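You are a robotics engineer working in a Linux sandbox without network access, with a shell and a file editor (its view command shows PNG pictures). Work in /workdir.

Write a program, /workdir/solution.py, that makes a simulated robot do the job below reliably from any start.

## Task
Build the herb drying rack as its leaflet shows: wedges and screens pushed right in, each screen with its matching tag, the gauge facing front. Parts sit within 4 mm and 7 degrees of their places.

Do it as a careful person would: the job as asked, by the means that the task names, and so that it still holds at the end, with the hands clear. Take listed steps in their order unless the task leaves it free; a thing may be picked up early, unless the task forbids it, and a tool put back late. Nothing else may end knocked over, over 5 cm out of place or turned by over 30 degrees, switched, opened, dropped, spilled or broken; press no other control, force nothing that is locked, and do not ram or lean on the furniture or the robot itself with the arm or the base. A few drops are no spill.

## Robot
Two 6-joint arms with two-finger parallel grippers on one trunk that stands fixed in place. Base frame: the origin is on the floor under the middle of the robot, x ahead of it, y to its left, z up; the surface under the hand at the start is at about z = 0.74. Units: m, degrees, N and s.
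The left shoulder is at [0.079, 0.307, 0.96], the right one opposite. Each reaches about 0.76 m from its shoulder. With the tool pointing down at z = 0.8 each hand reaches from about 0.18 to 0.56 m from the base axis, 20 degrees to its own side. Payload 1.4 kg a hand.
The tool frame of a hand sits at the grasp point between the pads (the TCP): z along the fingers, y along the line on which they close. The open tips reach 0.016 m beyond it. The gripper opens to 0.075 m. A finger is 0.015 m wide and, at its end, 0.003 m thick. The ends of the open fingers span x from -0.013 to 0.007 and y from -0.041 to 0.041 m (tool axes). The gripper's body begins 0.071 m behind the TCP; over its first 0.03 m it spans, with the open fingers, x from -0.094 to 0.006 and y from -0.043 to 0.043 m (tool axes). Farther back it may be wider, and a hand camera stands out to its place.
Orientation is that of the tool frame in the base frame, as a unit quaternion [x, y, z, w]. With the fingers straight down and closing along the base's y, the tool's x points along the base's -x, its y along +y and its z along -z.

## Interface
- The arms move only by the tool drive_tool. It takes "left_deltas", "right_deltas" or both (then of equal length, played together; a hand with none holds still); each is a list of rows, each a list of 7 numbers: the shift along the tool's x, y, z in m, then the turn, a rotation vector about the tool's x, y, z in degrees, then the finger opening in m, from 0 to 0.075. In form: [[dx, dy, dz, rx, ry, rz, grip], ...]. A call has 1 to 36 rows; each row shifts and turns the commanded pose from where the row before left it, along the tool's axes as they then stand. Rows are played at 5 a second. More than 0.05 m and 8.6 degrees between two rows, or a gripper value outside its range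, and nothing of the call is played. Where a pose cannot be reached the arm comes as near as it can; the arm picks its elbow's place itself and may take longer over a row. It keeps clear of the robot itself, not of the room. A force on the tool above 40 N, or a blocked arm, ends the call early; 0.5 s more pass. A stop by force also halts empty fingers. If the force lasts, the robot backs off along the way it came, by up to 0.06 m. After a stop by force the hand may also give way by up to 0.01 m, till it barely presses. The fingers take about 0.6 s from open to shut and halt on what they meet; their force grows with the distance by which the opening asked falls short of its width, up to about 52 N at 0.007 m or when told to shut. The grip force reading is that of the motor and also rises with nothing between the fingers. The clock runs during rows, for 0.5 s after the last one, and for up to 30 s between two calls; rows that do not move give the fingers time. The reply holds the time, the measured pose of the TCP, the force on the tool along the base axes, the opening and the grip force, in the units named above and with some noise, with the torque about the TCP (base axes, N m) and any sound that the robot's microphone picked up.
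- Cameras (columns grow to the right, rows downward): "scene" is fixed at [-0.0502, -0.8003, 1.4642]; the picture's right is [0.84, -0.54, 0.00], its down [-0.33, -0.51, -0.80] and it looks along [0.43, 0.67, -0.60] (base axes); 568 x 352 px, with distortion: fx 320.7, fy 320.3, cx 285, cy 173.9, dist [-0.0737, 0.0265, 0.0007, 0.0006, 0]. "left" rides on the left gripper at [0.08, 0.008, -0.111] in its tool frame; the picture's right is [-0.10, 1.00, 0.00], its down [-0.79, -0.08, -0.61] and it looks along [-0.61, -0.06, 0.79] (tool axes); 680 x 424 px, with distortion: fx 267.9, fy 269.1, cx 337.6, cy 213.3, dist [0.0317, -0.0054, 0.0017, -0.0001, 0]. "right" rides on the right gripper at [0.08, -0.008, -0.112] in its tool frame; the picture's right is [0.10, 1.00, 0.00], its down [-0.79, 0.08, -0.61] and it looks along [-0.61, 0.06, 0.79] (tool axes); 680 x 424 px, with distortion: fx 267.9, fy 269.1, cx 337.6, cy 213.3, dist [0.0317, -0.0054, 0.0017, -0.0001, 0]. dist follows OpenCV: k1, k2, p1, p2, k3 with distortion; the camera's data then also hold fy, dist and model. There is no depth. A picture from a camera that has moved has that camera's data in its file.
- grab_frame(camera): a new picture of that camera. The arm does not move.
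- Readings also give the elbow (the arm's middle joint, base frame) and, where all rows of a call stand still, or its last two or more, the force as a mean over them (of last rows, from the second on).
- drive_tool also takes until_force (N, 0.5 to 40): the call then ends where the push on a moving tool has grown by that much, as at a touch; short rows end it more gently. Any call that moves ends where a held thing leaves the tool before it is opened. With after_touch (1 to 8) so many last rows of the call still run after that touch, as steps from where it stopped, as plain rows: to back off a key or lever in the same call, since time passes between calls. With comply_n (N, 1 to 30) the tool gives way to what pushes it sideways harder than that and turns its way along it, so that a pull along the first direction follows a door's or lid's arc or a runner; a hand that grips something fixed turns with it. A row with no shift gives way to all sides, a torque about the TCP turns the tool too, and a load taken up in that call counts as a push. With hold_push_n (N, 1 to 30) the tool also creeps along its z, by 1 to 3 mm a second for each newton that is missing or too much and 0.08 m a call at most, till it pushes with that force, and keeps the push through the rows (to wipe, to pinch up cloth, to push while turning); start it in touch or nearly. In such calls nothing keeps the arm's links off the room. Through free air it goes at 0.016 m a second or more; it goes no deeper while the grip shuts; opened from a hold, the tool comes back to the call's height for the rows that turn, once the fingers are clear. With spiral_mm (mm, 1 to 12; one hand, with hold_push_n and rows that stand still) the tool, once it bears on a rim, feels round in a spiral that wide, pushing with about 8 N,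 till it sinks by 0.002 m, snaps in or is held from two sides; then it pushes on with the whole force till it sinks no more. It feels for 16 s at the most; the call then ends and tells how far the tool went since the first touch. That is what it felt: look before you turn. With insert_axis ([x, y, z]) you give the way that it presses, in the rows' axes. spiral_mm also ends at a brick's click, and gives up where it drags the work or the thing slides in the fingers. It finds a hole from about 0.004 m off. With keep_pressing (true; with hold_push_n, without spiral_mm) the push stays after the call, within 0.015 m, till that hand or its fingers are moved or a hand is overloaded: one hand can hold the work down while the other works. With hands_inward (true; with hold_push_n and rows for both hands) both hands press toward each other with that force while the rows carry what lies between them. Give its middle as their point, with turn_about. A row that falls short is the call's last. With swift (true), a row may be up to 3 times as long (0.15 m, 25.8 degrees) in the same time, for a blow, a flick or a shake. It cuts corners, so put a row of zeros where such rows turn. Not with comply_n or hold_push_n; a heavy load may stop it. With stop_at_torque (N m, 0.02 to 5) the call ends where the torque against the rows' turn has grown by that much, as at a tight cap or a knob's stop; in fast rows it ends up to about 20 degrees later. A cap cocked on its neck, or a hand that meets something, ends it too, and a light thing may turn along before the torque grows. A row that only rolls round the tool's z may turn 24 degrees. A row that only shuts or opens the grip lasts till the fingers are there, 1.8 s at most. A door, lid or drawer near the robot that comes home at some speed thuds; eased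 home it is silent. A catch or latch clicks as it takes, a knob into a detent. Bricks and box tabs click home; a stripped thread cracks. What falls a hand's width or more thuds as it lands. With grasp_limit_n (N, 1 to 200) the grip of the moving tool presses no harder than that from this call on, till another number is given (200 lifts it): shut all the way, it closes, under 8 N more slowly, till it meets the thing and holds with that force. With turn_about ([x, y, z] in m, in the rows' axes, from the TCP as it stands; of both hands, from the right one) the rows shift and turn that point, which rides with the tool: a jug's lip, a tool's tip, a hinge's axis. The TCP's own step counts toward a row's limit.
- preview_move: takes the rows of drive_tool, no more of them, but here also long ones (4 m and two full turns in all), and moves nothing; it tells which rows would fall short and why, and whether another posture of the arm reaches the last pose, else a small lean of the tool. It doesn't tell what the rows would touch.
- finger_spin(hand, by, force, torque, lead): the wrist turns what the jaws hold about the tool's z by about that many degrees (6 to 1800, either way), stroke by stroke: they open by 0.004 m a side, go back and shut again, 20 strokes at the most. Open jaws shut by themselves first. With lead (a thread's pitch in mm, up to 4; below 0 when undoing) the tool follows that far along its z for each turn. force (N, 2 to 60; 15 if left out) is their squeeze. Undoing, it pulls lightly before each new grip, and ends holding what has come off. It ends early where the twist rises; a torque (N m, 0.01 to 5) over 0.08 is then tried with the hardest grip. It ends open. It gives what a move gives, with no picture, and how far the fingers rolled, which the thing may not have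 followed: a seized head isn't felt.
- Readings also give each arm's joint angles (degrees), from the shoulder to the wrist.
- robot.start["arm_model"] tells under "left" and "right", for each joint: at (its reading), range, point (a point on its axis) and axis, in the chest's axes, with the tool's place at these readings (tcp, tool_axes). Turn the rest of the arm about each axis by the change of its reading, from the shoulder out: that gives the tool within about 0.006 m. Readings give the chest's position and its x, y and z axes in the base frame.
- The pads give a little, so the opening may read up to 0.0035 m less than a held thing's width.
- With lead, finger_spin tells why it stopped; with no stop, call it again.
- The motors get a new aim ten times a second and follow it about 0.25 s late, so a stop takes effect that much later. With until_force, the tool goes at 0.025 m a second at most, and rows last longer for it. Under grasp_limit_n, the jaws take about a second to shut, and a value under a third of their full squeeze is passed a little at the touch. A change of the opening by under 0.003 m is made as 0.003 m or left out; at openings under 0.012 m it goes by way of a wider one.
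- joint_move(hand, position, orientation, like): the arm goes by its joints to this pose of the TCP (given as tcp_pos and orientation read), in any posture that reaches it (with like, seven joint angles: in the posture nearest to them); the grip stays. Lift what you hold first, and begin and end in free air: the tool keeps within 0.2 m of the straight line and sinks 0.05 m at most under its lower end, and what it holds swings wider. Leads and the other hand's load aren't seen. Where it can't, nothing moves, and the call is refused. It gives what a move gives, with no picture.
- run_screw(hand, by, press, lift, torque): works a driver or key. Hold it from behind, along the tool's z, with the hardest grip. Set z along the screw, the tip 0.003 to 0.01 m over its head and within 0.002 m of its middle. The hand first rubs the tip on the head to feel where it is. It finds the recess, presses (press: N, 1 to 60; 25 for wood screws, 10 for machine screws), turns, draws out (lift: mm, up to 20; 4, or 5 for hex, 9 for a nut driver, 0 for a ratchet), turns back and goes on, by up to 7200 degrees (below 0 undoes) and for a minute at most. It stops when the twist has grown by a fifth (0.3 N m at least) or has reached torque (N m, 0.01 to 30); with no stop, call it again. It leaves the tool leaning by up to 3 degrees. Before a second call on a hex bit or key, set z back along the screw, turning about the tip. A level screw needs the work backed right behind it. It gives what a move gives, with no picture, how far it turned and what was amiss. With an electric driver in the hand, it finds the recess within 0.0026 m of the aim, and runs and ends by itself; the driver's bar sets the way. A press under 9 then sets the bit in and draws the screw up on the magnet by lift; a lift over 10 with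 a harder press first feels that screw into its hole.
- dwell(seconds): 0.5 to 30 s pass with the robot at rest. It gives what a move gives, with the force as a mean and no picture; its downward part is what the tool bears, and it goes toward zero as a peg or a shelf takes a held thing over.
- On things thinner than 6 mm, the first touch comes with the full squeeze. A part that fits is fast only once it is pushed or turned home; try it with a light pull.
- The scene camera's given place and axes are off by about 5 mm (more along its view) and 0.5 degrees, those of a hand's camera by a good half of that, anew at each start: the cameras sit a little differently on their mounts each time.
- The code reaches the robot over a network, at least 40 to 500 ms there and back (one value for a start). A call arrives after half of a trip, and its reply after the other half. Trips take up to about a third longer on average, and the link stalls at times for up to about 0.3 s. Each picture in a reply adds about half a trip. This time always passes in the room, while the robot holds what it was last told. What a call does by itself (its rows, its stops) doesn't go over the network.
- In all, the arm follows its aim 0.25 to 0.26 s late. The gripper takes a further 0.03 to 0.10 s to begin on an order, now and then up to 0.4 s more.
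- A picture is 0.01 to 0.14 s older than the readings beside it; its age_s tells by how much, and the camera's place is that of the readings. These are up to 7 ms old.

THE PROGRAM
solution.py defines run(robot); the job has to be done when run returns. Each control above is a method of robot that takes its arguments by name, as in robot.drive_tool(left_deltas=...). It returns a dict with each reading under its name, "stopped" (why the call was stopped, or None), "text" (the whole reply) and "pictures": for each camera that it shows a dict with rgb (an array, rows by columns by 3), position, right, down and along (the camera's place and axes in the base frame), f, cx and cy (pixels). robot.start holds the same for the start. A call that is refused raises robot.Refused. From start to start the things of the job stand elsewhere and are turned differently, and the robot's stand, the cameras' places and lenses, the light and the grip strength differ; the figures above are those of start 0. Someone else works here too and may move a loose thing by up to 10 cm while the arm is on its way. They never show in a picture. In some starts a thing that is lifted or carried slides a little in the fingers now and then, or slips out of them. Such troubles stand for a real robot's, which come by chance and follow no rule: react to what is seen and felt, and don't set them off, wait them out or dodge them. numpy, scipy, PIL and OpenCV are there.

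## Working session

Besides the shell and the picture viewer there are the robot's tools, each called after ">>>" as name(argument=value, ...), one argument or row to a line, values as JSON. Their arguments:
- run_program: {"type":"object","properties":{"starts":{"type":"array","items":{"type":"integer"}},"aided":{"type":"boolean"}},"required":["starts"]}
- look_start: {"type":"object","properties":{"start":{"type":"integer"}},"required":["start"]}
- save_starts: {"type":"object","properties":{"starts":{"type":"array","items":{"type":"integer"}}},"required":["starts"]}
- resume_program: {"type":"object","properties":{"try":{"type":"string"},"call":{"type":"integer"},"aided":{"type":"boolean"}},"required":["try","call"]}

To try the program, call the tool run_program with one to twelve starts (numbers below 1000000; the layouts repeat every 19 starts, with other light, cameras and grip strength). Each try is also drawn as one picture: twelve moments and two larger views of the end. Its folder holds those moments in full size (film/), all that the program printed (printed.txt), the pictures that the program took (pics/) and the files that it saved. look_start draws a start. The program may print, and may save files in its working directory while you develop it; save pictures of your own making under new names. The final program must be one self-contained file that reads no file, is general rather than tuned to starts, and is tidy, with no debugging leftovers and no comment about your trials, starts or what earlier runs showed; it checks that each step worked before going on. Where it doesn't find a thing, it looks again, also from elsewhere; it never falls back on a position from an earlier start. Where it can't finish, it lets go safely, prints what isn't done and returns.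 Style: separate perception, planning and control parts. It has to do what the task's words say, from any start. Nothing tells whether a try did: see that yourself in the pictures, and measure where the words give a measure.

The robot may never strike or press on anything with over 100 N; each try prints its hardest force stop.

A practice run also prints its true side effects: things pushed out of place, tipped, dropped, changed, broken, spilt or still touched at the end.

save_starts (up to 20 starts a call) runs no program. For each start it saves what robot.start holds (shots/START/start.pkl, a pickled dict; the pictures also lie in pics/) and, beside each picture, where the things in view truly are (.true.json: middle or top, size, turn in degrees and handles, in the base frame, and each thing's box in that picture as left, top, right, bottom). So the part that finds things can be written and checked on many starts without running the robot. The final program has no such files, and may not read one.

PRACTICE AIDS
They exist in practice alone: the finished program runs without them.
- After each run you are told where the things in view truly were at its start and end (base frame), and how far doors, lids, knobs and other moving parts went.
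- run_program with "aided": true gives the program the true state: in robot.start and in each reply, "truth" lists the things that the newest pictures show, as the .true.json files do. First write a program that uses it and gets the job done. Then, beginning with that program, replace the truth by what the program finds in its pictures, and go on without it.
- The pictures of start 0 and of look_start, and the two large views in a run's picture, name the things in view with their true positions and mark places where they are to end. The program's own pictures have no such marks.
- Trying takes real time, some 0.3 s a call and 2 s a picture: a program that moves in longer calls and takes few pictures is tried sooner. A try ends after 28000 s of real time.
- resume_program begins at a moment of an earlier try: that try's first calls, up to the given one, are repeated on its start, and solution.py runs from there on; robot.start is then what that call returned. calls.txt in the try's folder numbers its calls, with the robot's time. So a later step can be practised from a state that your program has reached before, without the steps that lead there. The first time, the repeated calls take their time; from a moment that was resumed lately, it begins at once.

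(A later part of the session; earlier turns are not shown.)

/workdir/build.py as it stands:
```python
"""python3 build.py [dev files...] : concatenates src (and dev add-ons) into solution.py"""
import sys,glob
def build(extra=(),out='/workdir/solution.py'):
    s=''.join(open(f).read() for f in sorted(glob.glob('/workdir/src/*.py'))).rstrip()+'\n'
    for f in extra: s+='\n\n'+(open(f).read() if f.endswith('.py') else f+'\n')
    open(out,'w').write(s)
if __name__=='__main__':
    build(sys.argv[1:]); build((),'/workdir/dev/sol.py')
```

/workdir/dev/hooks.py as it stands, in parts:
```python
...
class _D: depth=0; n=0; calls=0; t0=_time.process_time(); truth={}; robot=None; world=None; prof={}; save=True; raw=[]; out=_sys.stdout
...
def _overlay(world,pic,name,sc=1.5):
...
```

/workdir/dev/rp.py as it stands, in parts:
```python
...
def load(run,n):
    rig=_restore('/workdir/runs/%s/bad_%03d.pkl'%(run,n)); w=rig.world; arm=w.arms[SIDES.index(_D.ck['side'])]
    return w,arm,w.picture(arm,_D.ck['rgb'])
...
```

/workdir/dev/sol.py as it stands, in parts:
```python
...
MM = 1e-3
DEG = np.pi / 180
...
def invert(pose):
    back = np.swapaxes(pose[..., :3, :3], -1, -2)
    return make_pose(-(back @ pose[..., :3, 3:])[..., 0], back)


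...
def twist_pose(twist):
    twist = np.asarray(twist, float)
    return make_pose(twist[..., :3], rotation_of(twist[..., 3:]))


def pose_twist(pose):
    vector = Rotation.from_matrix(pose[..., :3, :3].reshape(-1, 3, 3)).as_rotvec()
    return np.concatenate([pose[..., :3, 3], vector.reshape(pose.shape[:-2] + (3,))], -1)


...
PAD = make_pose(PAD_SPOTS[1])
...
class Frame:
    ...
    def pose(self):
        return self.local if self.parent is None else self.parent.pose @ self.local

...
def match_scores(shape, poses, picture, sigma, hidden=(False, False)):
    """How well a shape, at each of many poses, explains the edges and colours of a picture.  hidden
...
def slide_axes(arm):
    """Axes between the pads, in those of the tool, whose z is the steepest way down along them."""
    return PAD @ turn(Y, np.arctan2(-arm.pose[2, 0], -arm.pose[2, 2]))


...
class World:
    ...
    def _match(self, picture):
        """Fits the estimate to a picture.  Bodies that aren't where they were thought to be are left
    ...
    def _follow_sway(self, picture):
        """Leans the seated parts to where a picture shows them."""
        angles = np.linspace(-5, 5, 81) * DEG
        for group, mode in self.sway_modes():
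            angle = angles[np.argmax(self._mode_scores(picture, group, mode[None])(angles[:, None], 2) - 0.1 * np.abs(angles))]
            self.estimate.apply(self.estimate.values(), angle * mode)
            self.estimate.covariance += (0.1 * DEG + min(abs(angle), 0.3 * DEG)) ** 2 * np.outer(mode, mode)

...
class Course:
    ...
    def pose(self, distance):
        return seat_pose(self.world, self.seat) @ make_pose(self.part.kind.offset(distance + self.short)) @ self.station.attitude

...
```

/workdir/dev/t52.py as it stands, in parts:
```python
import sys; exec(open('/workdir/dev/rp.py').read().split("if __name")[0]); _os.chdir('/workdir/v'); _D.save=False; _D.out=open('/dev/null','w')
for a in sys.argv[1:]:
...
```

```bash
cd /workdir; sed -n 1,150p src/42_picture.py; cat dev/rp.py; cat src/70_scout.py
```

```text
# ==================================================================================================
# Perception: edges and colours in a picture
# ==================================================================================================

GAMMA = 2.2
DARK_FLOOR = (25 / 255) ** GAMMA
EDGE_BINS = 12
COLOUR_WEIGHT = 0.7
EVIDENCE_UNIT = 1 / 40
SIZE_DOUBT = 0.6            # pixels
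WASHED_OUT = 0.9            # the share of a picture's brightest value above which colours aren't true

# Each paint's hue in degrees and its saturation, each followed by its tolerance.
PAINTS = {
    "teal": (120, 65, 0.2, 0.17), "pine": (29, 9, 0.58, 0.2), "cherry": (22, 6, 0.62, 0.15),
    "walnut": (22, 6, 0.6, 0.15), "red": (7, 8, 0.72, 0.2), "brass": (36, 16, 0.85, 0.24),
    "dial": (40, 120, 0.1, 0.28), "nettle": (82, 31, 0.64, 0.3), "nettle bed": (78, 18, 0.7, 0.3),
    "calendula": (25, 8, 0.92, 0.19), "calendula bed": (25, 8, 0.95, 0.2), "lavender": (305, 48, 0.42, 0.22),
    "lavender bed": (295, 35, 0.42, 0.22), "chamomile": (44, 11, 0.8, 0.26), "chamomile bed": (42, 10, 0.72, 0.28),
}


class Lens:
    """A pinhole camera; pictures are straightened to fit it."""

    def __init__(self, data):
        self.height, self.width = data["rgb"].shape[:2]
        self.focal, self.middle = data["f"], np.array([data["cx"], data["cy"]])
        actual, ideal = (np.array([[data["f"], 0, data["cx"]], [0, fy, data["cy"]], [0, 0, 1]])
                         for fy in (data.get("fy", data["f"]), data["f"]))
        self.maps = cv2.initUndistortRectifyMap(actual, np.array(data.get("dist", np.zeros(5)), float), None, ideal,
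                                                (self.width, self.height), cv2.CV_32FC1)
        self.usable = cv2.erode(self.straighten(np.ones((self.height, self.width), np.float32)), np.ones((9, 9)),
                                borderValue=0) > 0.99

    def straighten(self, image):
        return cv2.remap(image, *self.maps, cv2.INTER_CUBIC)

    def pixels(self, points):
        """The pixels of points in the camera's axes."""
        return points[..., :2] / np.maximum(points[..., 2:], 1e-3) * self.focal + self.middle

    def cells(self, points, step=1):
        """The same as indices into a flattened image, which may be coarser by a step; points out of
        view land on the unusable border."""
        scale = np.float32(self.focal / step) / np.maximum(points[..., 2], np.float32(1e-3))
        columns, rows = (np.clip(points[..., axis] * scale + np.float32((self.middle[axis] + 0.5) / step), 0, size // step - 1)
                         .astype(np.int32) for axis, size in enumerate((self.width, self.height)))
        return rows * (self.width // step) + columns

    def shows(self, points):
        return self.usable.take(self.cells(points)) & (points[..., 2] > 0.03)

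    def rays(self, pixels):
        return np.concatenate([(pixels - self.middle) / self.focal, np.ones(pixels.shape[:-1] + (1,))], -1)


def colour_contrast(change):
    """One number for a relative change of the three colours, with weight on a change of hue."""
    grey = change.mean(-1, keepdims=True)
    return np.sqrt(grey[..., 0] ** 2 + 4 * ((change - grey) ** 2).sum(-1))


def edge_strength(contrast):
    return np.clip((contrast - 0.04) / 0.2, 0, 1)


def direction_bins(normal_u, normal_v):
    slopes = normal_v / (np.abs(normal_u) + np.float32(1e-12)) * np.sign(normal_u + np.float32(1e-20))
    return (np.arctan(slopes) * np.float32(EDGE_BINS / np.pi) + np.float32(EDGE_BINS + 0.5)).astype(np.int32) % EDGE_BINS


def map_step(sigma):
    """By how much a map with this blur may be coarser than the picture."""
    return 1 if sigma <= 2 else 2 if sigma <= 4 else 4


def coarser(image, step):
    size = image.shape[1] // step, image.shape[0] // step
    return cv2.resize(image[:size[1] * step, :size[0] * step].astype(np.float32), size, interpolation=cv2.INTER_AREA)


def blurred(image, sigma, step):
    """A blurred copy of an image, coarser by a step."""
    working = map_step(sigma)
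    result = cv2.GaussianBlur(coarser(image, working), (0, 0), sigma / working)
    return cv2.resize(result, (image.shape[1] // step, image.shape[0] // step))


def packed(evidence):
    return np.clip(np.rint(evidence / EVIDENCE_UNIT), -127, 127).astype(np.int8)


class Picture:
    """A hand camera's picture.  pose is where it was taken from, free marks what the arms don't hide."""

    def __init__(self, rgb, lens, arm, free):
        self.lens, self.arm, self.free = lens, arm, free
        self.light = np.maximum(lens.straighten((rgb.astype(np.float32) / 255) ** GAMMA), 0)
        self.pose = arm.camera.pose
        self.matched, self.fits = False, {}
        self._maps = {}

    def edge_offsets(self, pixels, normals, sigma):
        """How far across from each pixel the picture has an edge, and how sure that is (0 to 1)."""
        across = np.arange(-int(3 * sigma) - 2, int(3 * sigma) + 2.1, 0.5)
        along = np.linspace(-2, 2, 3)
        grid = (pixels[:, None, None] + across[:, None, None] * normals[:, None, None]
                + along[:, None] * (normals[:, ::-1] * (-1, 1))[:, None, None]).astype(np.float32)
        grid = grid.reshape(len(pixels), -1, 2)
        profile = cv2.remap(self.light, grid, None, cv2.INTER_LINEAR, borderMode=cv2.BORDER_REPLICATE)
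        profile = profile.reshape(len(pixels), len(across), len(along), 3).mean(2)
        level = profile.mean((1, 2), keepdims=True) + DARK_FLOOR
        contrast = colour_contrast((profile[:, 4:] - profile[:, :-4]) / level / GAMMA)
        before, here, after = contrast[:, :-2], contrast[:, 1:-1], contrast[:, 2:]
        peak = (here >= before) & (here > after)
        places = across[3:-3] + peak * 0.25 * (before - after) / np.minimum(before - 2 * here + after, -1e-9)
        weights = peak * edge_strength(here) * np.exp(-0.5 * (places / sigma) ** 2)
        total = weights.sum(1)
        return (weights * places).sum(1) / (total + 1e-9), total / (total + 0.15)

    def shows(self, points):
        """Whether points, in the board's frame, fall on free pixels."""
        return self.free.take(self.lens.cells(transform(invert(self.pose), points)))

    @cached_property
    def _thin_edges(self):
        """The pixels on thinned edges: their flat indices, strengths and directions."""
        logs = cv2.GaussianBlur(np.log(self.light + DARK_FLOOR) / GAMMA, (0, 0), 0.7)
        grey = logs.mean(2, keepdims=True)
        channels = np.concatenate([grey, 2 * (logs - grey)], 2)
        du, dv = (cv2.Sobel(channels, cv2.CV_32F, *order, scale=0.3) for order in ((1, 0), (0, 1)))
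        uu, vv, uv = (np.einsum("ijk,ijk->ij", a, b) for a, b in ((du, du), (dv, dv), (du, dv)))
        contrast, angle = np.sqrt(np.hypot(uu - vv, 2 * uv)), 0.5 * np.arctan2(2 * uv, uu - vv)
        rows, columns = np.indices(angle.shape, np.float32)
        strength = edge_strength(contrast) * self.free
        for sign in (1, -1):
            beside = cv2.remap(contrast, columns + sign * np.cos(angle), rows + sign * np.sin(angle), cv2.INTER_LINEAR)
            strength[contrast < beside] = 0
        indices = np.flatnonzero(strength)
        return indices, strength.take(indices), angle.take(indices)

    def edge_evidence(self, bins, points, sigma):
        """For points in the camera's axes, the log odds of an edge of some direction near each,
        against the clutter around."""
        step = map_step(sigma)
        if sigma not in self._maps:
            indices, strength, angle = self._thin_edges
            floor, free, edges, maps = 0.03 / sigma, coarser(self.free, step) > 0.9, np.zeros(self.free.shape, np.float32), []
            for direction in np.arange(EDGE_BINS) * np.pi / EDGE_BINS:
"""replay a saved fuse: python3 rp.py RUN N [seeds]"""
import sys; exec(open('/workdir/dev/sol.py').read().split('def run(robot)')[0].split('# ---- dev hooks ----')[0]); exec(open('/workdir/dev/hooks.py').read())
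def load(run,n):
    rig=_restore('/workdir/runs/%s/bad_%03d.pkl'%(run,n)); w=rig.world; arm=w.arms[SIDES.index(_D.ck['side'])]
    return w,arm,w.picture(arm,_D.ck['rgb'])
def saved_picture(w,run,call):
    import glob,json; from PIL import Image
    f=sorted(glob.glob('/workdir/runs/%s/pics/*t.json'%run),key=lambda f:int(_os.path.basename(f).split('_')[0]))[call+1]; j=json.load(open(f)); i=int('right' in f); arm=w.arms[i]
    cam=make_pose(j['position'],Rotation.from_matrix(np.column_stack([j['right'],j['down'],j['along']])).as_matrix())
    if not hasattr(_D,'mounts'): _D.mounts=[a.camera.value for a in World(_D.start).arms]
    w.estimate.arm_moved(arm,solve_joints(invert(ARM_ROOTS[arm.side])@cam@invert(_D.mounts[i])))
    pic=w.picture(arm,np.array(Image.open(f[:-4]+'png').convert('RGB'))); _fuse(w,pic); return pic
if __name__=='__main__':
    _os.chdir('/workdir/v'); _D.save=False
    for seed in range(int(sys.argv[3]) if len(sys.argv)>3 else 1):
        w,arm,pic=load(sys.argv[1],int(sys.argv[2])); w.rng=np.random.default_rng(seed); p=w.load_of(arm)
        if seed==0: _overlay(w,pic,'prior')
        v=p and p.value; w.fuse(pic)
        if p: print(pose_twist(invert(PAD)@p.value@invert(v)@PAD)/(MM,MM,MM,DEG,DEG,DEG))
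        if seed==0: _overlay(w,pic,'post')
    cv2.imwrite('a.png',np.hstack([cv2.imread('o_prior.jpg'),cv2.imread('o_post.jpg')]))
# ==================================================================================================
# Task: looking round
# ==================================================================================================

# Poses for the first pictures, in the robot's frame: y of the left and of the right hand, and pitch.
LOOKOUTS = ((0.14, -0.2, 12), (0.05, -0.28, 20), (0.22, -0.1, 11), (0.1, -0.24, 28))
SCAN_HEIGHT = 110 * MM
CLOSE_HEIGHT = 80 * MM


class Scout:
    """Moves the hand cameras to find things and to measure them."""

    def __init__(self, rig):
        self.rig, self.world = rig, rig.world

    def look(self, arm):
        picture = self.rig.picture(arm)
        self.world.fuse(picture)
        return picture

    def sees(self, arm, part, least_extent=0, least_score=LIKELY_THERE):
        picture = self.look(arm)
        return picture.matched and picture.fits[part].score > least_score and picture.fits[part].extent > least_extent

    def take_view(self, spaces, foci, distances, worth, lowest=0.0, shunned=()):
        """Moves a camera to the best view that can be reached, and returns its arm."""
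        for _ in range(3):
            for arm, joints in ranked_views(self.world, spaces, foci, distances, worth, lowest, shunned)[:3]:
                if self.rig.try_travel(arm, joints):
                    return arm
            distances, shunned = (distances[0], 1.3 * distances[1]), shunned[1:]
        raise Setback("there is no place to look from")

    def both_spaces(self):
        return {arm: Space(self.world, arm) for arm in self.world.arms if self.world.load_of(arm) is None}

    def find_board(self):
        """Looks at the board from high up, till both cameras agree with one place for it."""
        world, first_belief = self.world, self.world.estimate.belief()
        for *sideways, pitch in LOOKOUTS:
            world.estimate.restore(first_belief)
            goals = [solve_joints(invert(ARM_ROOTS[arm.side]) @ aimed_tool((0.3, y, 1.05), 0.0, pitch * DEG))
                     for arm, y in zip(world.arms, sideways)]
            for arm, goal in [*zip(world.arms, goals)] * 2:
                if length(goal - arm.joints) > 3 * DEG:
                    self.rig.try_travel(arm, goal)
            pictures = [self.look(arm) for arm in world.arms]
            if all(p.matched and p.fits[world.board].edges > 0.5 and p.fits[world.base].edges > 0.4 for p in pictures):
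                return pictures
        raise Setback("the work board was not found")

    def scan(self, near=None, reach=0.15):
        """Pictures that together show the work area, or the reach around a point, from above."""
        world = self.world
        grid = area_grid(20 * MM)
        points = np.column_stack([grid, Ground(world, None, 0.0 if near is None else near[2]).under(grid) + 5 * MM])
        needs = np.where(near_board(world, grid), 1.0, 0.3) if near is None else np.maximum(1 - length(grid - near[:2]) / reach, 0)
        whole, pictures = needs.sum(), []
        while len(pictures) < 2 or (len(pictures) < 9 and needs.sum() > 0.25 * whole):
            foci = points[world.rng.choice(len(points), 200, p=needs ** 2 / (needs ** 2).sum())]
            arm = self.take_view(self.both_spaces(), foci, (0.26, 0.36), covering_worth(points, needs), SCAN_HEIGHT)
            pictures.append(self.look(arm))
            needs = needs * (1 - 0.8 * sharpness(Sight(world, arm), arm.camera.pose, points))
        return [picture for picture in pictures if picture.matched]

    def view_of(self, part, shunned=(), arms=None):
        """Moves a camera to where it can best measure a part that lies somewhere; returns its arm."""
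        world = self.world
        question = point_rows(transform(part.pose, box_corners(part.shape.bounds))) @ part.jacobian(world.estimate.size)
        worth = measuring_worth(world, [part, world.board, world.base], question)
        spaces = {arm: space for arm, space in self.both_spaces().items() if arms is None or arm in arms}
        return self.take_view(spaces, part.centre, np.array([0.15, 0.2]) + part.shape.radius / 2, worth, CLOSE_HEIGHT, shunned)

    def examine(self, part, pose, pictures):
        """Looks closely where a part is supposed to lie, and takes it as known if it is seen there."""
        close = []
        while len(close) < 4:
            self.world.estimate.reset(part, None, pose, LYING_ASKEW)
            part.known = True
            arm = self.view_of(part, [picture.pose[:3, 3] for picture in close])
            part.known = False
            close.append(self.look(arm))
            fit = best_place(self.world, part, close, pictures, part.centre)
            pose, enough = part.pose, len(close) >= 1 + part.shape.small
            if fit.edges < HARDLY_THERE or (enough and fit.score > SURELY_THERE):
                break
        part.known = fit.edges > HARDLY_THERE and fit.score > LIKELY_THERE
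        return part.known

    def find(self, part, pictures, near=None, reach=0.15):
        """Tries the likeliest places for a part that some pictures suggest."""
        part.known = False
        centres = [near] if near is None or near[2] < 50 * MM else [near, near * (1, 1, 0)]
        places = [place for centre in centres if pictures for place in lying_places(self.world, part, pictures, centre, reach)]
        places.sort(key=lambda place: -place[1])
        return any(self.examine(part, pose, pictures) for pose, _, _ in distinct_places(places, 2, 50 * MM))

    def search(self, part):
        """Looks for a part that isn't where it was thought to be, in ever wider circles; returns whether it was found."""
        circles = [(part.lost_at, reach) for reach in (0.13, 0.25) if part.lost_at is not None] + 2 * [(None, None)]
        for arm in self.world.arms:
            self.rig.rise(arm)
        self.world.searching = True
        try:
            return any(self.find(part, self.scan(*circle), *circle) for circle in circles)
        finally:
            self.world.searching = False

    def inspect(self, part, most_views=4, shunned=()):
        """Measures how a part lies in its seat; returns whether it was seen there.  That takes the less
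        evidence the more often it has been sought in vain elsewhere."""
        world, eyes, holders = self.world, list(shunned), self.world.holders_of(part.seat)
        for _ in range(most_views):
            rows = point_rows(transform(part.pose, box_corners(part.shape.bounds)))
            worth = measuring_worth(world, {part, *holders, world.base}, rows @ world.estimate.relative_jacobian(part, holders[0]))
            arm = self.take_view(self.both_spaces(), part.centre, np.array([0.14, 0.2]) + part.shape.radius / 2, worth, shunned=eyes)
            if self.sees(arm, part, least_score=LIKELY_THERE - 0.05 * part.seat.vain_searches):
                return True
            eyes.append(arm.camera.pose[:3, 3])
        return False

    def survey(self):
        """Finds the board and as many of the parts as show up."""
        world = self.world
        pictures = self.find_board()
        for name, poses in HOLDER_POSES.items():
            parts = [part for part in world.parts if part.name == name]
            for part, pose in zip(parts, poses) if len(parts) == len(poses) else ():
                world.estimate.reset(part, None, pose, IN_HOLDER)
                part.known = True
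        pictures += self.scan()
        for _ in range(3):
            missing = [part for part in world.parts if not part.known]
            missing.sort(key=lambda part: -np.prod(np.ptp(part.shape.corners, axis=0)))
            if all([self.find(part, pictures) for part in missing]):
                break
            pictures = self.scan()
        world.searching = False
```

```bash
cd /workdir; python3 build.py; cat > dev/t53.py <<'E'
import sys; exec(open('/workdir/dev/rp.py').read().split("if __name")[0]); _os.chdir('/workdir/v'); _D.save=False; _D.out=open('/dev/null','w')
tiles=[]
for a in sys.argv[1:]:
    run,n=a.split(':')
    w,arm,pic=load(run.replace('_','_start'),int(n)); p=[p for p in w.parts if p.held][0]; v0=p.value
    w._follow_sway(pic); m=w._match(pic)
    d=pose_twist(invert(PAD)@p.value@invert(v0)@PAD)/(MM,MM,MM,DEG,DEG,DEG)
    ax=slide_axes(p.parent); xs=np.arange(-20,20.1,.5)*MM; zs=np.arange(-15,45.1,.5)*MM
    tw=np.zeros((len(zs),len(xs),6)); tw[...,0]=xs; tw[...,2]=zs[:,None]
    row=[]
    for v in (p.value,v0):
        s=match_scores(p.shape,p.parent.pose@ax@twist_pose(tw.reshape(-1,6))@invert(ax)@v,pic,2).reshape(tw.shape[:2])
        i=np.unravel_index(s.argmax(),s.shape)
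        print(a,p.name,'own' if arm is p.parent else 'other',m,'e%.2f'%pic.fits[p].edges,d.round(1),'best',xs[i[1]]/MM,zs[i[0]]/MM,'%.2f at0 %.2f'%(s.max(),s[30,40]))
        im=cv2.applyColorMap(np.clip((s+0.2)/1.6*255,0,255).astype(np.uint8),cv2.COLORMAP_JET); im[30,38:43]=255; row.append(cv2.resize(im,(141,212),interpolation=cv2.INTER_NEAREST))
    _overlay(w,pic,'post'); tiles.append(np.hstack([cv2.resize(cv2.imread('o_post.jpg'),(340,212),interpolation=cv2.INTER_AREA)]+row))
if len(tiles)%2: tiles.append(tiles[0]*0)
cv2.imwrite('a.png',np.vstack([np.hstack(tiles[i:i+2]) for i in range(0,len(tiles),2)]))
E
cd dev; export OMP_NUM_THREADS=1 OPENBLAS_NUM_THREADS=1; python3 t53.py 042_34:23 042_34:24 038_13:30 042_16:70 042_16:23 038_8:32 038_9:32 038_7:166
```

```text
042_34:23 side frame own True e0.49 [ 0.3  0.   0.5 -0.1  1.2  0.1] best -1.5 -10.0 0.22 at0 0.18
042_34:23 side frame own True e0.49 [ 0.3  0.   0.5 -0.1  1.2  0.1] best -4.5 -8.0 0.22 at0 0.17
042_34:24 side frame own True e0.49 [ 0.1  0.   0.   0.   0.2 -0. ] best 4.0 -5.5 0.22 at0 0.18
042_34:24 side frame own True e0.49 [ 0.1  0.   0.   0.   0.2 -0. ] best 4.0 -5.0 0.22 at0 0.18
038_13:30 side frame own True e0.79 [-0.8 -0.   0.6 -0.3  0.3  0.2] best -0.5 38.5 0.21 at0 0.15
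038_13:30 side frame own True e0.79 [-0.8 -0.   0.6 -0.3  0.3  0.2] best -6.5 39.0 0.21 at0 0.13
042_16:70 nettle tag own True e0.50 [ 0.1 -0.1 -0.3  0.3  0.8  0.2] best -19.5 34.0 0.24 at0 0.09
042_16:70 nettle tag own True e0.50 [ 0.1 -0.1 -0.3  0.3  0.8  0.2] best -20.0 34.5 0.26 at0 0.07
042_16:23 side frame own True e0.71 [ 0.4  0.1 -0.1 -0.1 -0.4 -0.3] best -0.5 10.0 0.24 at0 0.16
042_16:23 side frame own True e0.71 [ 0.4  0.1 -0.1 -0.1 -0.4 -0.3] best 2.5 9.5 0.24 at0 0.15
038_8:32 side frame own True e0.74 [-0.2 -0.   0.2  0.4 -0.6  0.1] best 2.0 24.5 0.31 at0 -0.01
038_8:32 side frame own True e0.74 [-0.2 -0.   0.2  0.4 -0.6  0.1] best 3.5 24.5 0.29 at0 0.01
038_9:32 side frame own True e0.98 [ 0.7  0.2  1.1 -0.3  1.  -0.3] best -19.0 -0.5 0.18 at0 0.16
038_9:32 side frame own True e0.98 [ 0.7  0.2  1.1 -0.3  1.  -0.3] best -15.0 15.0 0.18 at0 0.16
038_7:166 gauge own True e0.28 [ 0. -0. -0.  0. -0. -0.] best 0.5 -12.0 0.07 at0 -0.14
038_7:166 gauge own True e0.28 [ 0. -0. -0.  0. -0. -0.] best 3.5 -12.0 0.07 at0 -0.13
```

View /workdir/v/a.png

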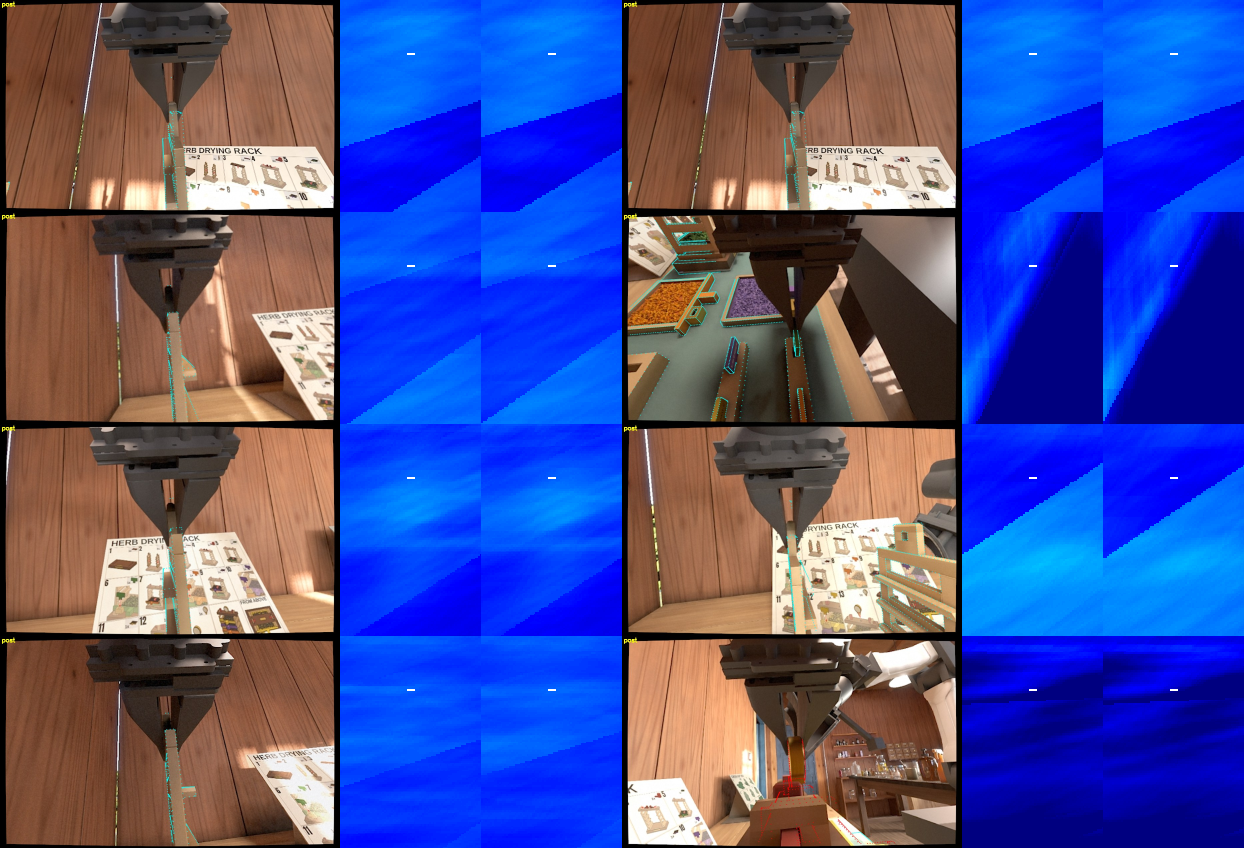

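```bash
cd /workdir; cat lb; echo; ./lb 042_start34 0 90 | cut -c1-220 | head -90
```

```text
#!/bin/bash
# brief log: lb RUN [from call] [to call]
d=$(ls -d /workdir/runs/$1* | head -1); grep -a "==== \|plan \|!!\|SEATED\|ERR\|UNMATCHED\|STOPPED\|TEXT\|DRIFT\|Trace\|Error\|path \|search\|stir\|FAILED" $d/log.txt | awk -v a=${2:-0} -v b=${3:-99999} '{c=substr($2,2)+0} c>=a&&c<=b' | cut -c7-230 | sed 's/trim \[[^]]*\] //; s/ f \[[^]]*\]//; s/  */ /g; s/ nominal.*//; s/ short 0//; s/Setback the//' | sed -E '/plan /s/\.[0-9]([ |)])/\1/g' | cut -c1-150

c40 ==== STEP right frame
c40 plan side frame l8 c0.14 (81 337 199|0 -49 -0) > (66 -71 203|-0 -50 0)
c40 plan side frame l8 c2.09 (52 393 194|0 -80 -0) > (-89 61 312|-87 -62 -1)
c49 ERR side [ 1.8 0.2 25. ] tilt 0/0
c51 !!  left arm has not arrived
c53 plan side frame l8 c0.50 (73 -65 248|0 -53 -0) > (67 -71 204|0 -50 -0)
c55 !!  left arm has not arrived
c57 plan side frame l8 c2.00 (73 -66 248|0 -53 -0) > (67 -71 204|0 -50 -0)
c59 !!  left arm has not arrived
c61 plan side frame l8 c2.47 (72 -66 248|0 -53 -0) > (52 62 307|22 -66 -11)
c64 ERR side [-4.9 2. 24.4] tilt 15/16
c65 ERR side [-15.7 -0.3 27.8] tilt 8/16
c68 ERR side [-15.7 -0.3 27.8] tilt 8/16
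c79 !!  fingers did not close on the side frame
c85 plan side frame l8 c2.77 (51 64 306|20 -66 -7) > (-4 74 57|78 30 0)
c87 ERR side [ 5.5 28.5 10.1] tilt 89/82
c88 ERR side [ 5.4 28.5 10.3] tilt 89/82
```

```bash
cd /workdir; cat src/60_control.py
```

```text
# ==================================================================================================
# Control.  The joints act like springs between their commands and their angles, so a load is carried
# and a push is made by commanding the joints ahead of where they are meant to be.
# ==================================================================================================

JOINT_STIFFNESS = np.array([80, 80, 80, 10, 10, 10])        # newton metres for each radian
LARGEST_TRIM = 11 * MM, 3 * DEG
TRIM_GAINS = (0.8, 0.55, 0.45, 0.4, 0.4, 0.4, 0.4, 0.4)
LARGEST_TRAIL = 20 * MM
NO_FORCE_LIMIT = 200
ROWS_PER_CALL = 36
FASTEST_ROW = 35 * MM
FASTEST_LOADED_ROW = 20 * MM
LARGEST_ROW_TURN = 7 * DEG


class Setback(Exception):
    """A step did not go as planned; it may be tried again."""


def commanded_pose(arm, joints):
    """The pose, in the robot's frame, that is read at these joint angles."""
    return ARM_ROOTS[arm.side] @ tool_pose(joints)


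def pushing_lead(arm, joints, point, force):
    """How far commands must be ahead for a point in the tool's axes to push with a force in the board's."""
    links, force = link_poses(joints), force @ arm.parent.pose[:3, :3]
    moment = np.cross(place_of(links[..., 6, :, :], point), force)
    twists = joint_twists(links)
    return (twists[..., :3] @ force + (twists[..., 3:] @ moment[..., None])[..., 0]) / JOINT_STIFFNESS


def limited(trim, joints):
    """A trim of the commands, scaled down if it would move the tool too far."""
    return trim / max(1, *np.divide(gap_between(tool_pose(joints), tool_pose(joints + trim)), LARGEST_TRIM))


def paced(poses, gaps, fastest):
    """The indices that thin closely spaced poses to rows, which are the shorter the less clearance there is."""
    shifts, angles = gap_between(poses[:-1], poses[1:])
    travelled = np.cumsum(shifts + 0.1 * angles)
    near = np.array([gaps[max(0, i - 8):i + 10].min() for i in range(len(shifts))])
    steps = np.clip(np.minimum(0.8 * near, 6 * MM + 0.6 * np.minimum(travelled, travelled[-1] - travelled)), 4 * MM, fastest)
    indices, filled = [], 0.0
    for index, share in enumerate(np.maximum((shifts + 0.1 * angles) / steps, angles / LARGEST_ROW_TURN)):
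        if filled + share > 1 and filled > 0:
            indices.append(index)
            filled = 0.0
        filled += share
    return [*indices, len(poses) - 1]


class Orders:
    """What an arm was last told: the joint angles that it is meant to have, by how much its commands
    are ahead of them, the share of that which makes up for friction, and the opening.  After a stop,
    or after many small rows, the commanded pose is in doubt till it has been set anew."""

    def __init__(self, joints):
        self.opening, self.in_doubt = FULL_OPENING, False
        self.restart(joints)

    def restart(self, joints):
        self.aim, self.lead, self.trim = joints, np.zeros(6), np.zeros(6)


class Rig:
    """The robot's controls, kept in step with the estimate."""

    def __init__(self, robot, world):
        self.robot, self.world = robot, world
        self.orders = {arm: Orders(arm.joints) for arm in world.arms}
        self.angles = {arm: robot.start[arm.side + "_joint angles"] for arm in world.arms}

    def _take(self, reply):
        for arm in self.world.arms:
            if arm.side + "_tcp_pos" in reply:
                self.world.estimate.arm_moved(arm, read_joints(reply, arm.side))
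                arm.opening, self.angles[arm] = max(reply[arm.side + "_grip_width"], 0.0), reply[arm.side + "_joint angles"]

    def drive(self, arm, aims, leads, still=0, **options):
        """Plays rows of joint angles and leads, followed by some rows that stand still."""
        orders = self.orders[arm]
        poses = [commanded_pose(arm, orders.aim + orders.lead)]
        for pose in commanded_pose(arm, aims + leads):
            shift, angle = gap_between(poses[-1], pose)
            count = 1 + int(max(shift / FASTEST_ROW, angle / LARGEST_ROW_TURN) / 1.15)
            poses.extend(blend(poses[-1], pose, np.arange(1, count + 1) / count))
        poses = np.array(poses + poses[-1:] * still)
        twists = pose_twist(invert(poses[:-1]) @ poses[1:]) / (1, 1, 1, DEG, DEG, DEG)
        rows = [[*twist, orders.opening] for twist in twists.round(6).tolist()]
        for first in range(0, len(rows), ROWS_PER_CALL):
            try:
                reply = self.robot.drive_tool(**{arm.side + "_deltas": rows[first:first + ROWS_PER_CALL]}, **options)
            except self.robot.Refused as refusal:
                reply = {"stopped": f"refused, {refusal}"}
            self._take(reply)
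            trouble = reply["stopped"] or ("out of reach" in reply["text"] and "out of reach")
            if trouble:
                for each in self.world.arms:
                    self.orders[each].restart(each.joints)
                    self.orders[each].in_doubt = True
                raise Setback(f"the {arm.side} arm was stopped: {trouble}")
        orders.aim, orders.lead = aims[-1], leads[-1]

    def renew_command(self, arm):
        orders = self.orders[arm]
        pose, orders.in_doubt = commanded_pose(arm, orders.aim + orders.lead), False
        with suppress(self.robot.Refused):
            self._take(self.robot.joint_move(hand=arm.side, position=pose[:3, 3].tolist(), like=list(map(float, self.angles[arm])),
                                             orientation=Rotation.from_matrix(pose[:3, :3]).as_quat().tolist()))

    def pause(self):
        self._take(self.robot.dwell(seconds=1.0))

    def set_fingers(self, arm, opening):
        orders, opening = self.orders[arm], float(np.clip(opening, 0, FULL_OPENING))
        if abs(opening - orders.opening) > 0.5 * MM:
            orders.opening = opening
            self.drive(arm, orders.aim[None], orders.lead[None], 2)

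    def shut_fingers(self, arm, force=NO_FORCE_LIMIT):
        orders = self.orders[arm]
        orders.opening = 0.0
        self.drive(arm, orders.aim[None], orders.lead[None], 4, grasp_limit_n=force)

    def carrying_lead(self, arm, joints):
        part = self.world.load_of(arm)
        if part is None:
            return np.zeros_like(joints)
        return pushing_lead(arm, joints, place_of(part.value, part.shape.mass_centre), part.kind.weight * Z)

    def follow(self, arm, tools, push=None, still=0):
        """Takes the tool through true poses, one for each row.  A push, given as a point in the tool's
        axes and a force, builds up on the way."""
        orders, aims = self.orders[arm], arm.joints_for(tools)
        if joint_room(aims).min() < min(joint_room(orders.aim), 0) - 2 * DEG:
            raise Setback(f"the {arm.side} arm can't reach that far")
        lead = orders.trim + self.carrying_lead(arm, aims[-1]) + (pushing_lead(arm, aims[-1], *push) if push else 0)
        self.drive(arm, aims, np.linspace(orders.lead, lead, len(aims) + 1)[1:], still)

    def glide(self, arm, tool, push=None, step=4 * MM, rows=1, still=0):
        """Moves the tool straight to a true pose, in at least some number of rows."""
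        start = arm.links_at(self.orders[arm].aim)[6]
        shift, angle = gap_between(start, tool)
        count = max(rows, 1 + int(max(shift / step, angle / (LARGEST_ROW_TURN / 2))))
        self.follow(arm, blend(start, tool, np.arange(1, count + 1) / count), push, still)

    def settle(self, arm, tool, points, tolerance, free_way=0 * Z):
        """Goes to a pose, and trims the commands till points that ride with the tool are near their
        places.  Along a free way they need be only a third as near."""
        orders = self.orders[arm]
        self.glide(arm, tool)
        for gain in TRIM_GAINS:
            errors = transform(arm.pose, points) - transform(tool, points)
            if length(errors - 2 / 3 * np.outer(errors @ free_way, free_way)).max() < tolerance:
                return
            orders.trim = limited(orders.trim + gain * (orders.aim - arm.joints), orders.aim)
            self.glide(arm, tool)
        if length(transform(arm.pose, points) - transform(tool, points)).max() > tolerance + 5 * MM:
            raise Setback(f"the {arm.side} hand doesn't get to its place")

    def stir(self, arm, tool, push, radius):
        """Keeps up a push while the tool circles across it, ever wider and then back to the middle."""
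        radii = radius * np.interp(np.arange(36), (0, 29, 35), (0.2, 1, 0))
        angles = np.arange(36) * 40 * DEG + self.world.rng.uniform(0, 2 * np.pi)
        offsets = np.column_stack([np.cos(angles), np.sin(angles), 0 * angles]) @ aligning(Z, unit(push[1])).T
        self.follow(arm, shifted(tool, radii[:, None] * offsets), push)

    def relax(self, arm):
        """Takes the commands back to where the joints are, so that the hand stays put when it lets go."""
        orders = self.orders[arm]
        orders.trim, orders.in_doubt = np.zeros(6), True
        self.drive(arm, np.linspace(orders.aim, arm.joints, 4)[1:], np.linspace(orders.lead, orders.trim, 4)[1:])

    def try_travel(self, arm, goal):
        """Goes to a posture if there is a free way to it as things stand."""
        path, orders = plan_path(self.world, arm, goal, arm.opening), self.orders[arm]
        if path is not None:
            if orders.in_doubt:
                self.renew_command(arm)
            fastest = FASTEST_LOADED_ROW if self.world.load_of(arm) else FASTEST_ROW
            aims = path[0][paced(tool_pose(path[0]), path[1], fastest)]
            orders.trim = np.zeros(6)
            self.drive(arm, aims, self.carrying_lead(arm, aims), 1)
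            if gap_between(tool_pose(arm.joints), tool_pose(goal))[0] > LARGEST_TRAIL:
                orders.restart(arm.joints)
                orders.in_doubt = True
                raise Setback(f"the {arm.side} arm has not arrived")
        return path is not None

    def try_park(self, arm, postures=NO_POSTURES):
        postures = np.vstack([postures, self.world.other_arm(arm).joints])
        return any(self.try_travel(arm, goal) for goal in parking_postures(self.world, arm, postures)[:3])

    def park(self, arm, postures=NO_POSTURES):
        """Takes an arm out of the way of some postures of the other one, which goes first if it has this one shut in."""
        if not (self.try_park(arm, postures) or (self.try_park(self.world.other_arm(arm)) and self.try_park(arm, postures))):
            raise Setback(f"the {arm.side} arm can't make way")

    def rise(self, arm):
        if arm.pose[2, 3] < 100 * MM:
            self.park(arm, NO_POSTURES)

    def travel(self, arm, goal, later=()):
        """Goes to a posture.  The other arm, if it holds nothing, makes way for it and for postures to
        be taken later."""
        postures, other = np.vstack([goal, *later]), self.world.other_arm(arm)
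        idle = self.world.load_of(other) is None
        if (idle and Space(self.world, arm).apart(postures) < TRAVEL_CLEARANCE) or not self.try_travel(arm, goal):
            if idle:
                self.park(other, postures)
            if not self.try_travel(arm, goal):
                raise Setback(f"there is no free way for the {arm.side} arm")

    def picture(self, arm):
        return self.world.picture(arm, self.robot.grab_frame(camera=arm.side)["pictures"][arm.side]["rgb"])
```

```bash
cd /workdir; cat lg; ./lg 042_start34 40 56 | cut -c1-200; ./lb 042_start34 88 200
```

```text
#!/bin/bash
# medium log: lg RUN from to [extra grep -v]
awk -v a=$2 -v b=$3 '{c=substr($2,2)+0} c>=a && c<=b' /workdir/runs/$1/log.txt | grep -v "park\|-> \|LEAN\|${4:-zzzz}" | cut -c7-${W:-170} | sed 's/trim \[[^]]*\]//; s/  */ /g; s/\[ /[/g; s/-0\.0\b/0/g; s/\b0\.0\b/0/g'
c40 pic 20 right OK 0.87 
c40 board (402.1 -23.5 751.9|-0.1 0 0)
c40 rack base True (75.3 0.1 0.1|0 0 0) truth c40 d=[0.4 0.5 -0. ] yaw -90 (est -90) tilt 0
c40 side frame True (90.1 337.3 22.2|0.2 0.1 -0.2) truth c40 d=[-0. 1.2 -0.4] yaw 90 (est -90) tilt 0
c40 side frame True (90.4 392.9 22.6|179.8 0.6 0) truth c40 d=[-1.9 0.2 -0.1] yaw -90 (est 90) tilt 0
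c40 top bar True (-43.0 -432.1 -0.4|7.6 -1.3 6.8) truth c40 d=[1.4 -0.5 -0.5] yaw -82 (est -83) tilt 7
c40 wedge True (-191.0 -316.3 -5.3|-104.0 0 90.0) truth c40 d=[-65. 90.2 -17.5] yaw 171 (est -194) tilt 0
c40 wedge True (-136.7 -403.8 -0.4|-9.2 0 0.1) truth c40 d=[1. -0.1 -0.6] yaw 171 (est -99) tilt 0
c40 nettle screen True (-77.4 -205.0 0|0 0 0) truth c40 d=[1. -0.4 -0.1] yaw -90 (est -90) tilt 0
c40 nettle tag True (-115.1 333.9 4.7|-0.3 -0.2 0.1) truth c40 d=[-0.5 -0.4 -0.4] yaw -90 (est -90) tilt 0
c40 calendula screen True (83.0 205.0 0.1|0.1 -0.1 -0.1) truth c40 d=[0. 0.4 -0. ] yaw -90 (est -90) tilt 0
c40 calendula tag True (-114.8 395.8 4.8|-0.2 -0.4 0.1) truth c40 d=[-1.1 -0.5 -0.3] yaw -90 (est -90) tilt 0
c40 lavender screen True (-76.8 205.3 0|0.1 0 -0.1) truth c40 d=[0.2 -0.1 -0.1] yaw -90 (est -90) tilt 0
c40 lavender tag True (-45.1 334.2 4.6|0 0.1 0.1) truth c40 d=[-0.4 -0.2 -0.6] yaw -90 (est -90) tilt 0
c40 chamomile screen True (83.0 -205.0 0|-0.1 -0.1 0) truth c40 d=[1.4 0.4 -0.1] yaw -90 (est -90) tilt 0
c40 chamomile tag True (-45.1 396.1 4.6|-0.5 0.1 0.3) truth c40 d=[-1.3 -0.3 -0.5] yaw -90 (est -91) tilt 0
c40 gauge True (79.4 -395.2 5.5|-0.7 0.2 0.1) truth c40 d=[1. 0.1 -0. ] yaw -90 (est -91) tilt 0
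c40 ==== STEP right frame
c40 plan side frame l8 c0.14 (81.4 337.9 199.5|0.5 -49.9 -0.3) > (66.2 -71.9 203.4|0 -50.0 0) short 0
c40 plan side frame l8 c2.09 (52.6 393.2 194.1|0 -80.6 -0.2) > (-89.2 61.6 312.7|-87.2 -62.8 -1.4) short 0
c40 take side frame
c43 pic 21 left OK 0.85 sidf 0.87/0.6/1250
c44 settle err [-0.9 0.1 1.6] f [-0.4, 0.1, 0.2] 
c46 settle err [0. 0. 0.4] f [-0.7, -0.1, 0.4] 
c47 width 7.5 force 57
c48 settle err [3.4 0.5 0.2] f [0.2, 0.1, 0.2] 
c49 pic 22 left OK 0.78 sidf 0.52/0.7/1098
c49 ERR side [1.8 0.2 25. ] tilt 0/0
c49 insert side frame
c51 !! Setback the left arm has not arrived
c51 recover 
c53 plan side frame l8 c0.50 (73.4 -65.8 248.2|0.8 -53.2 -0.5) > (67.2 -71.7 204.4|0.1 -50.7 -0.8) short 0
c53 insert side frame
c55 !! Setback the left arm has not arrived
c55 recover 
c88 ERR side [ 5.4 28.5 10.3] tilt 89/82
c97 settle FAILED err [ 1.2 -2.5 4.1] 
c98 !!  left hand doesn't get to its place
c100 plan side frame l8 c2.78 (-3 71 64|77 32 -0) > (-37 84 57|82 31 -0)
c102 ERR side [ 2.8 29.9 3.3] tilt 89/86
c103 ERR side [ 2.8 30.2 3.1] tilt 89/86
c117 ERR side [ 3.1 28.5 5.1] tilt 90/90
c117 search side frame
c127 plan side frame r8 c0.18 (-42 51 61|82 -0 0) > (64 -71 196|0 -90 0)
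c127 plan side frame l8 c2.09 (40 392 176|-0 -45 0) > (-81 57 314|-127 -58 31)
c158 SEATED right frame off (-0.1 -0.3 0.0|-0.2 0.0 0.5)
c158 ==== STEP left frame
c158 plan side frame l8 c0.14 (79 392 199|-0 -50 0) > (65 71 203|-0 -50 0)
c188 SEATED left frame off (-0.0 0.6 -0.1|-0.2 -0.1 0.0)
c188 ==== STEP top bar
c188 plan top bar r48 c0.32 (-40 -454 10|-83 -43 1) > (75 21 217|89 -49 -0)
```

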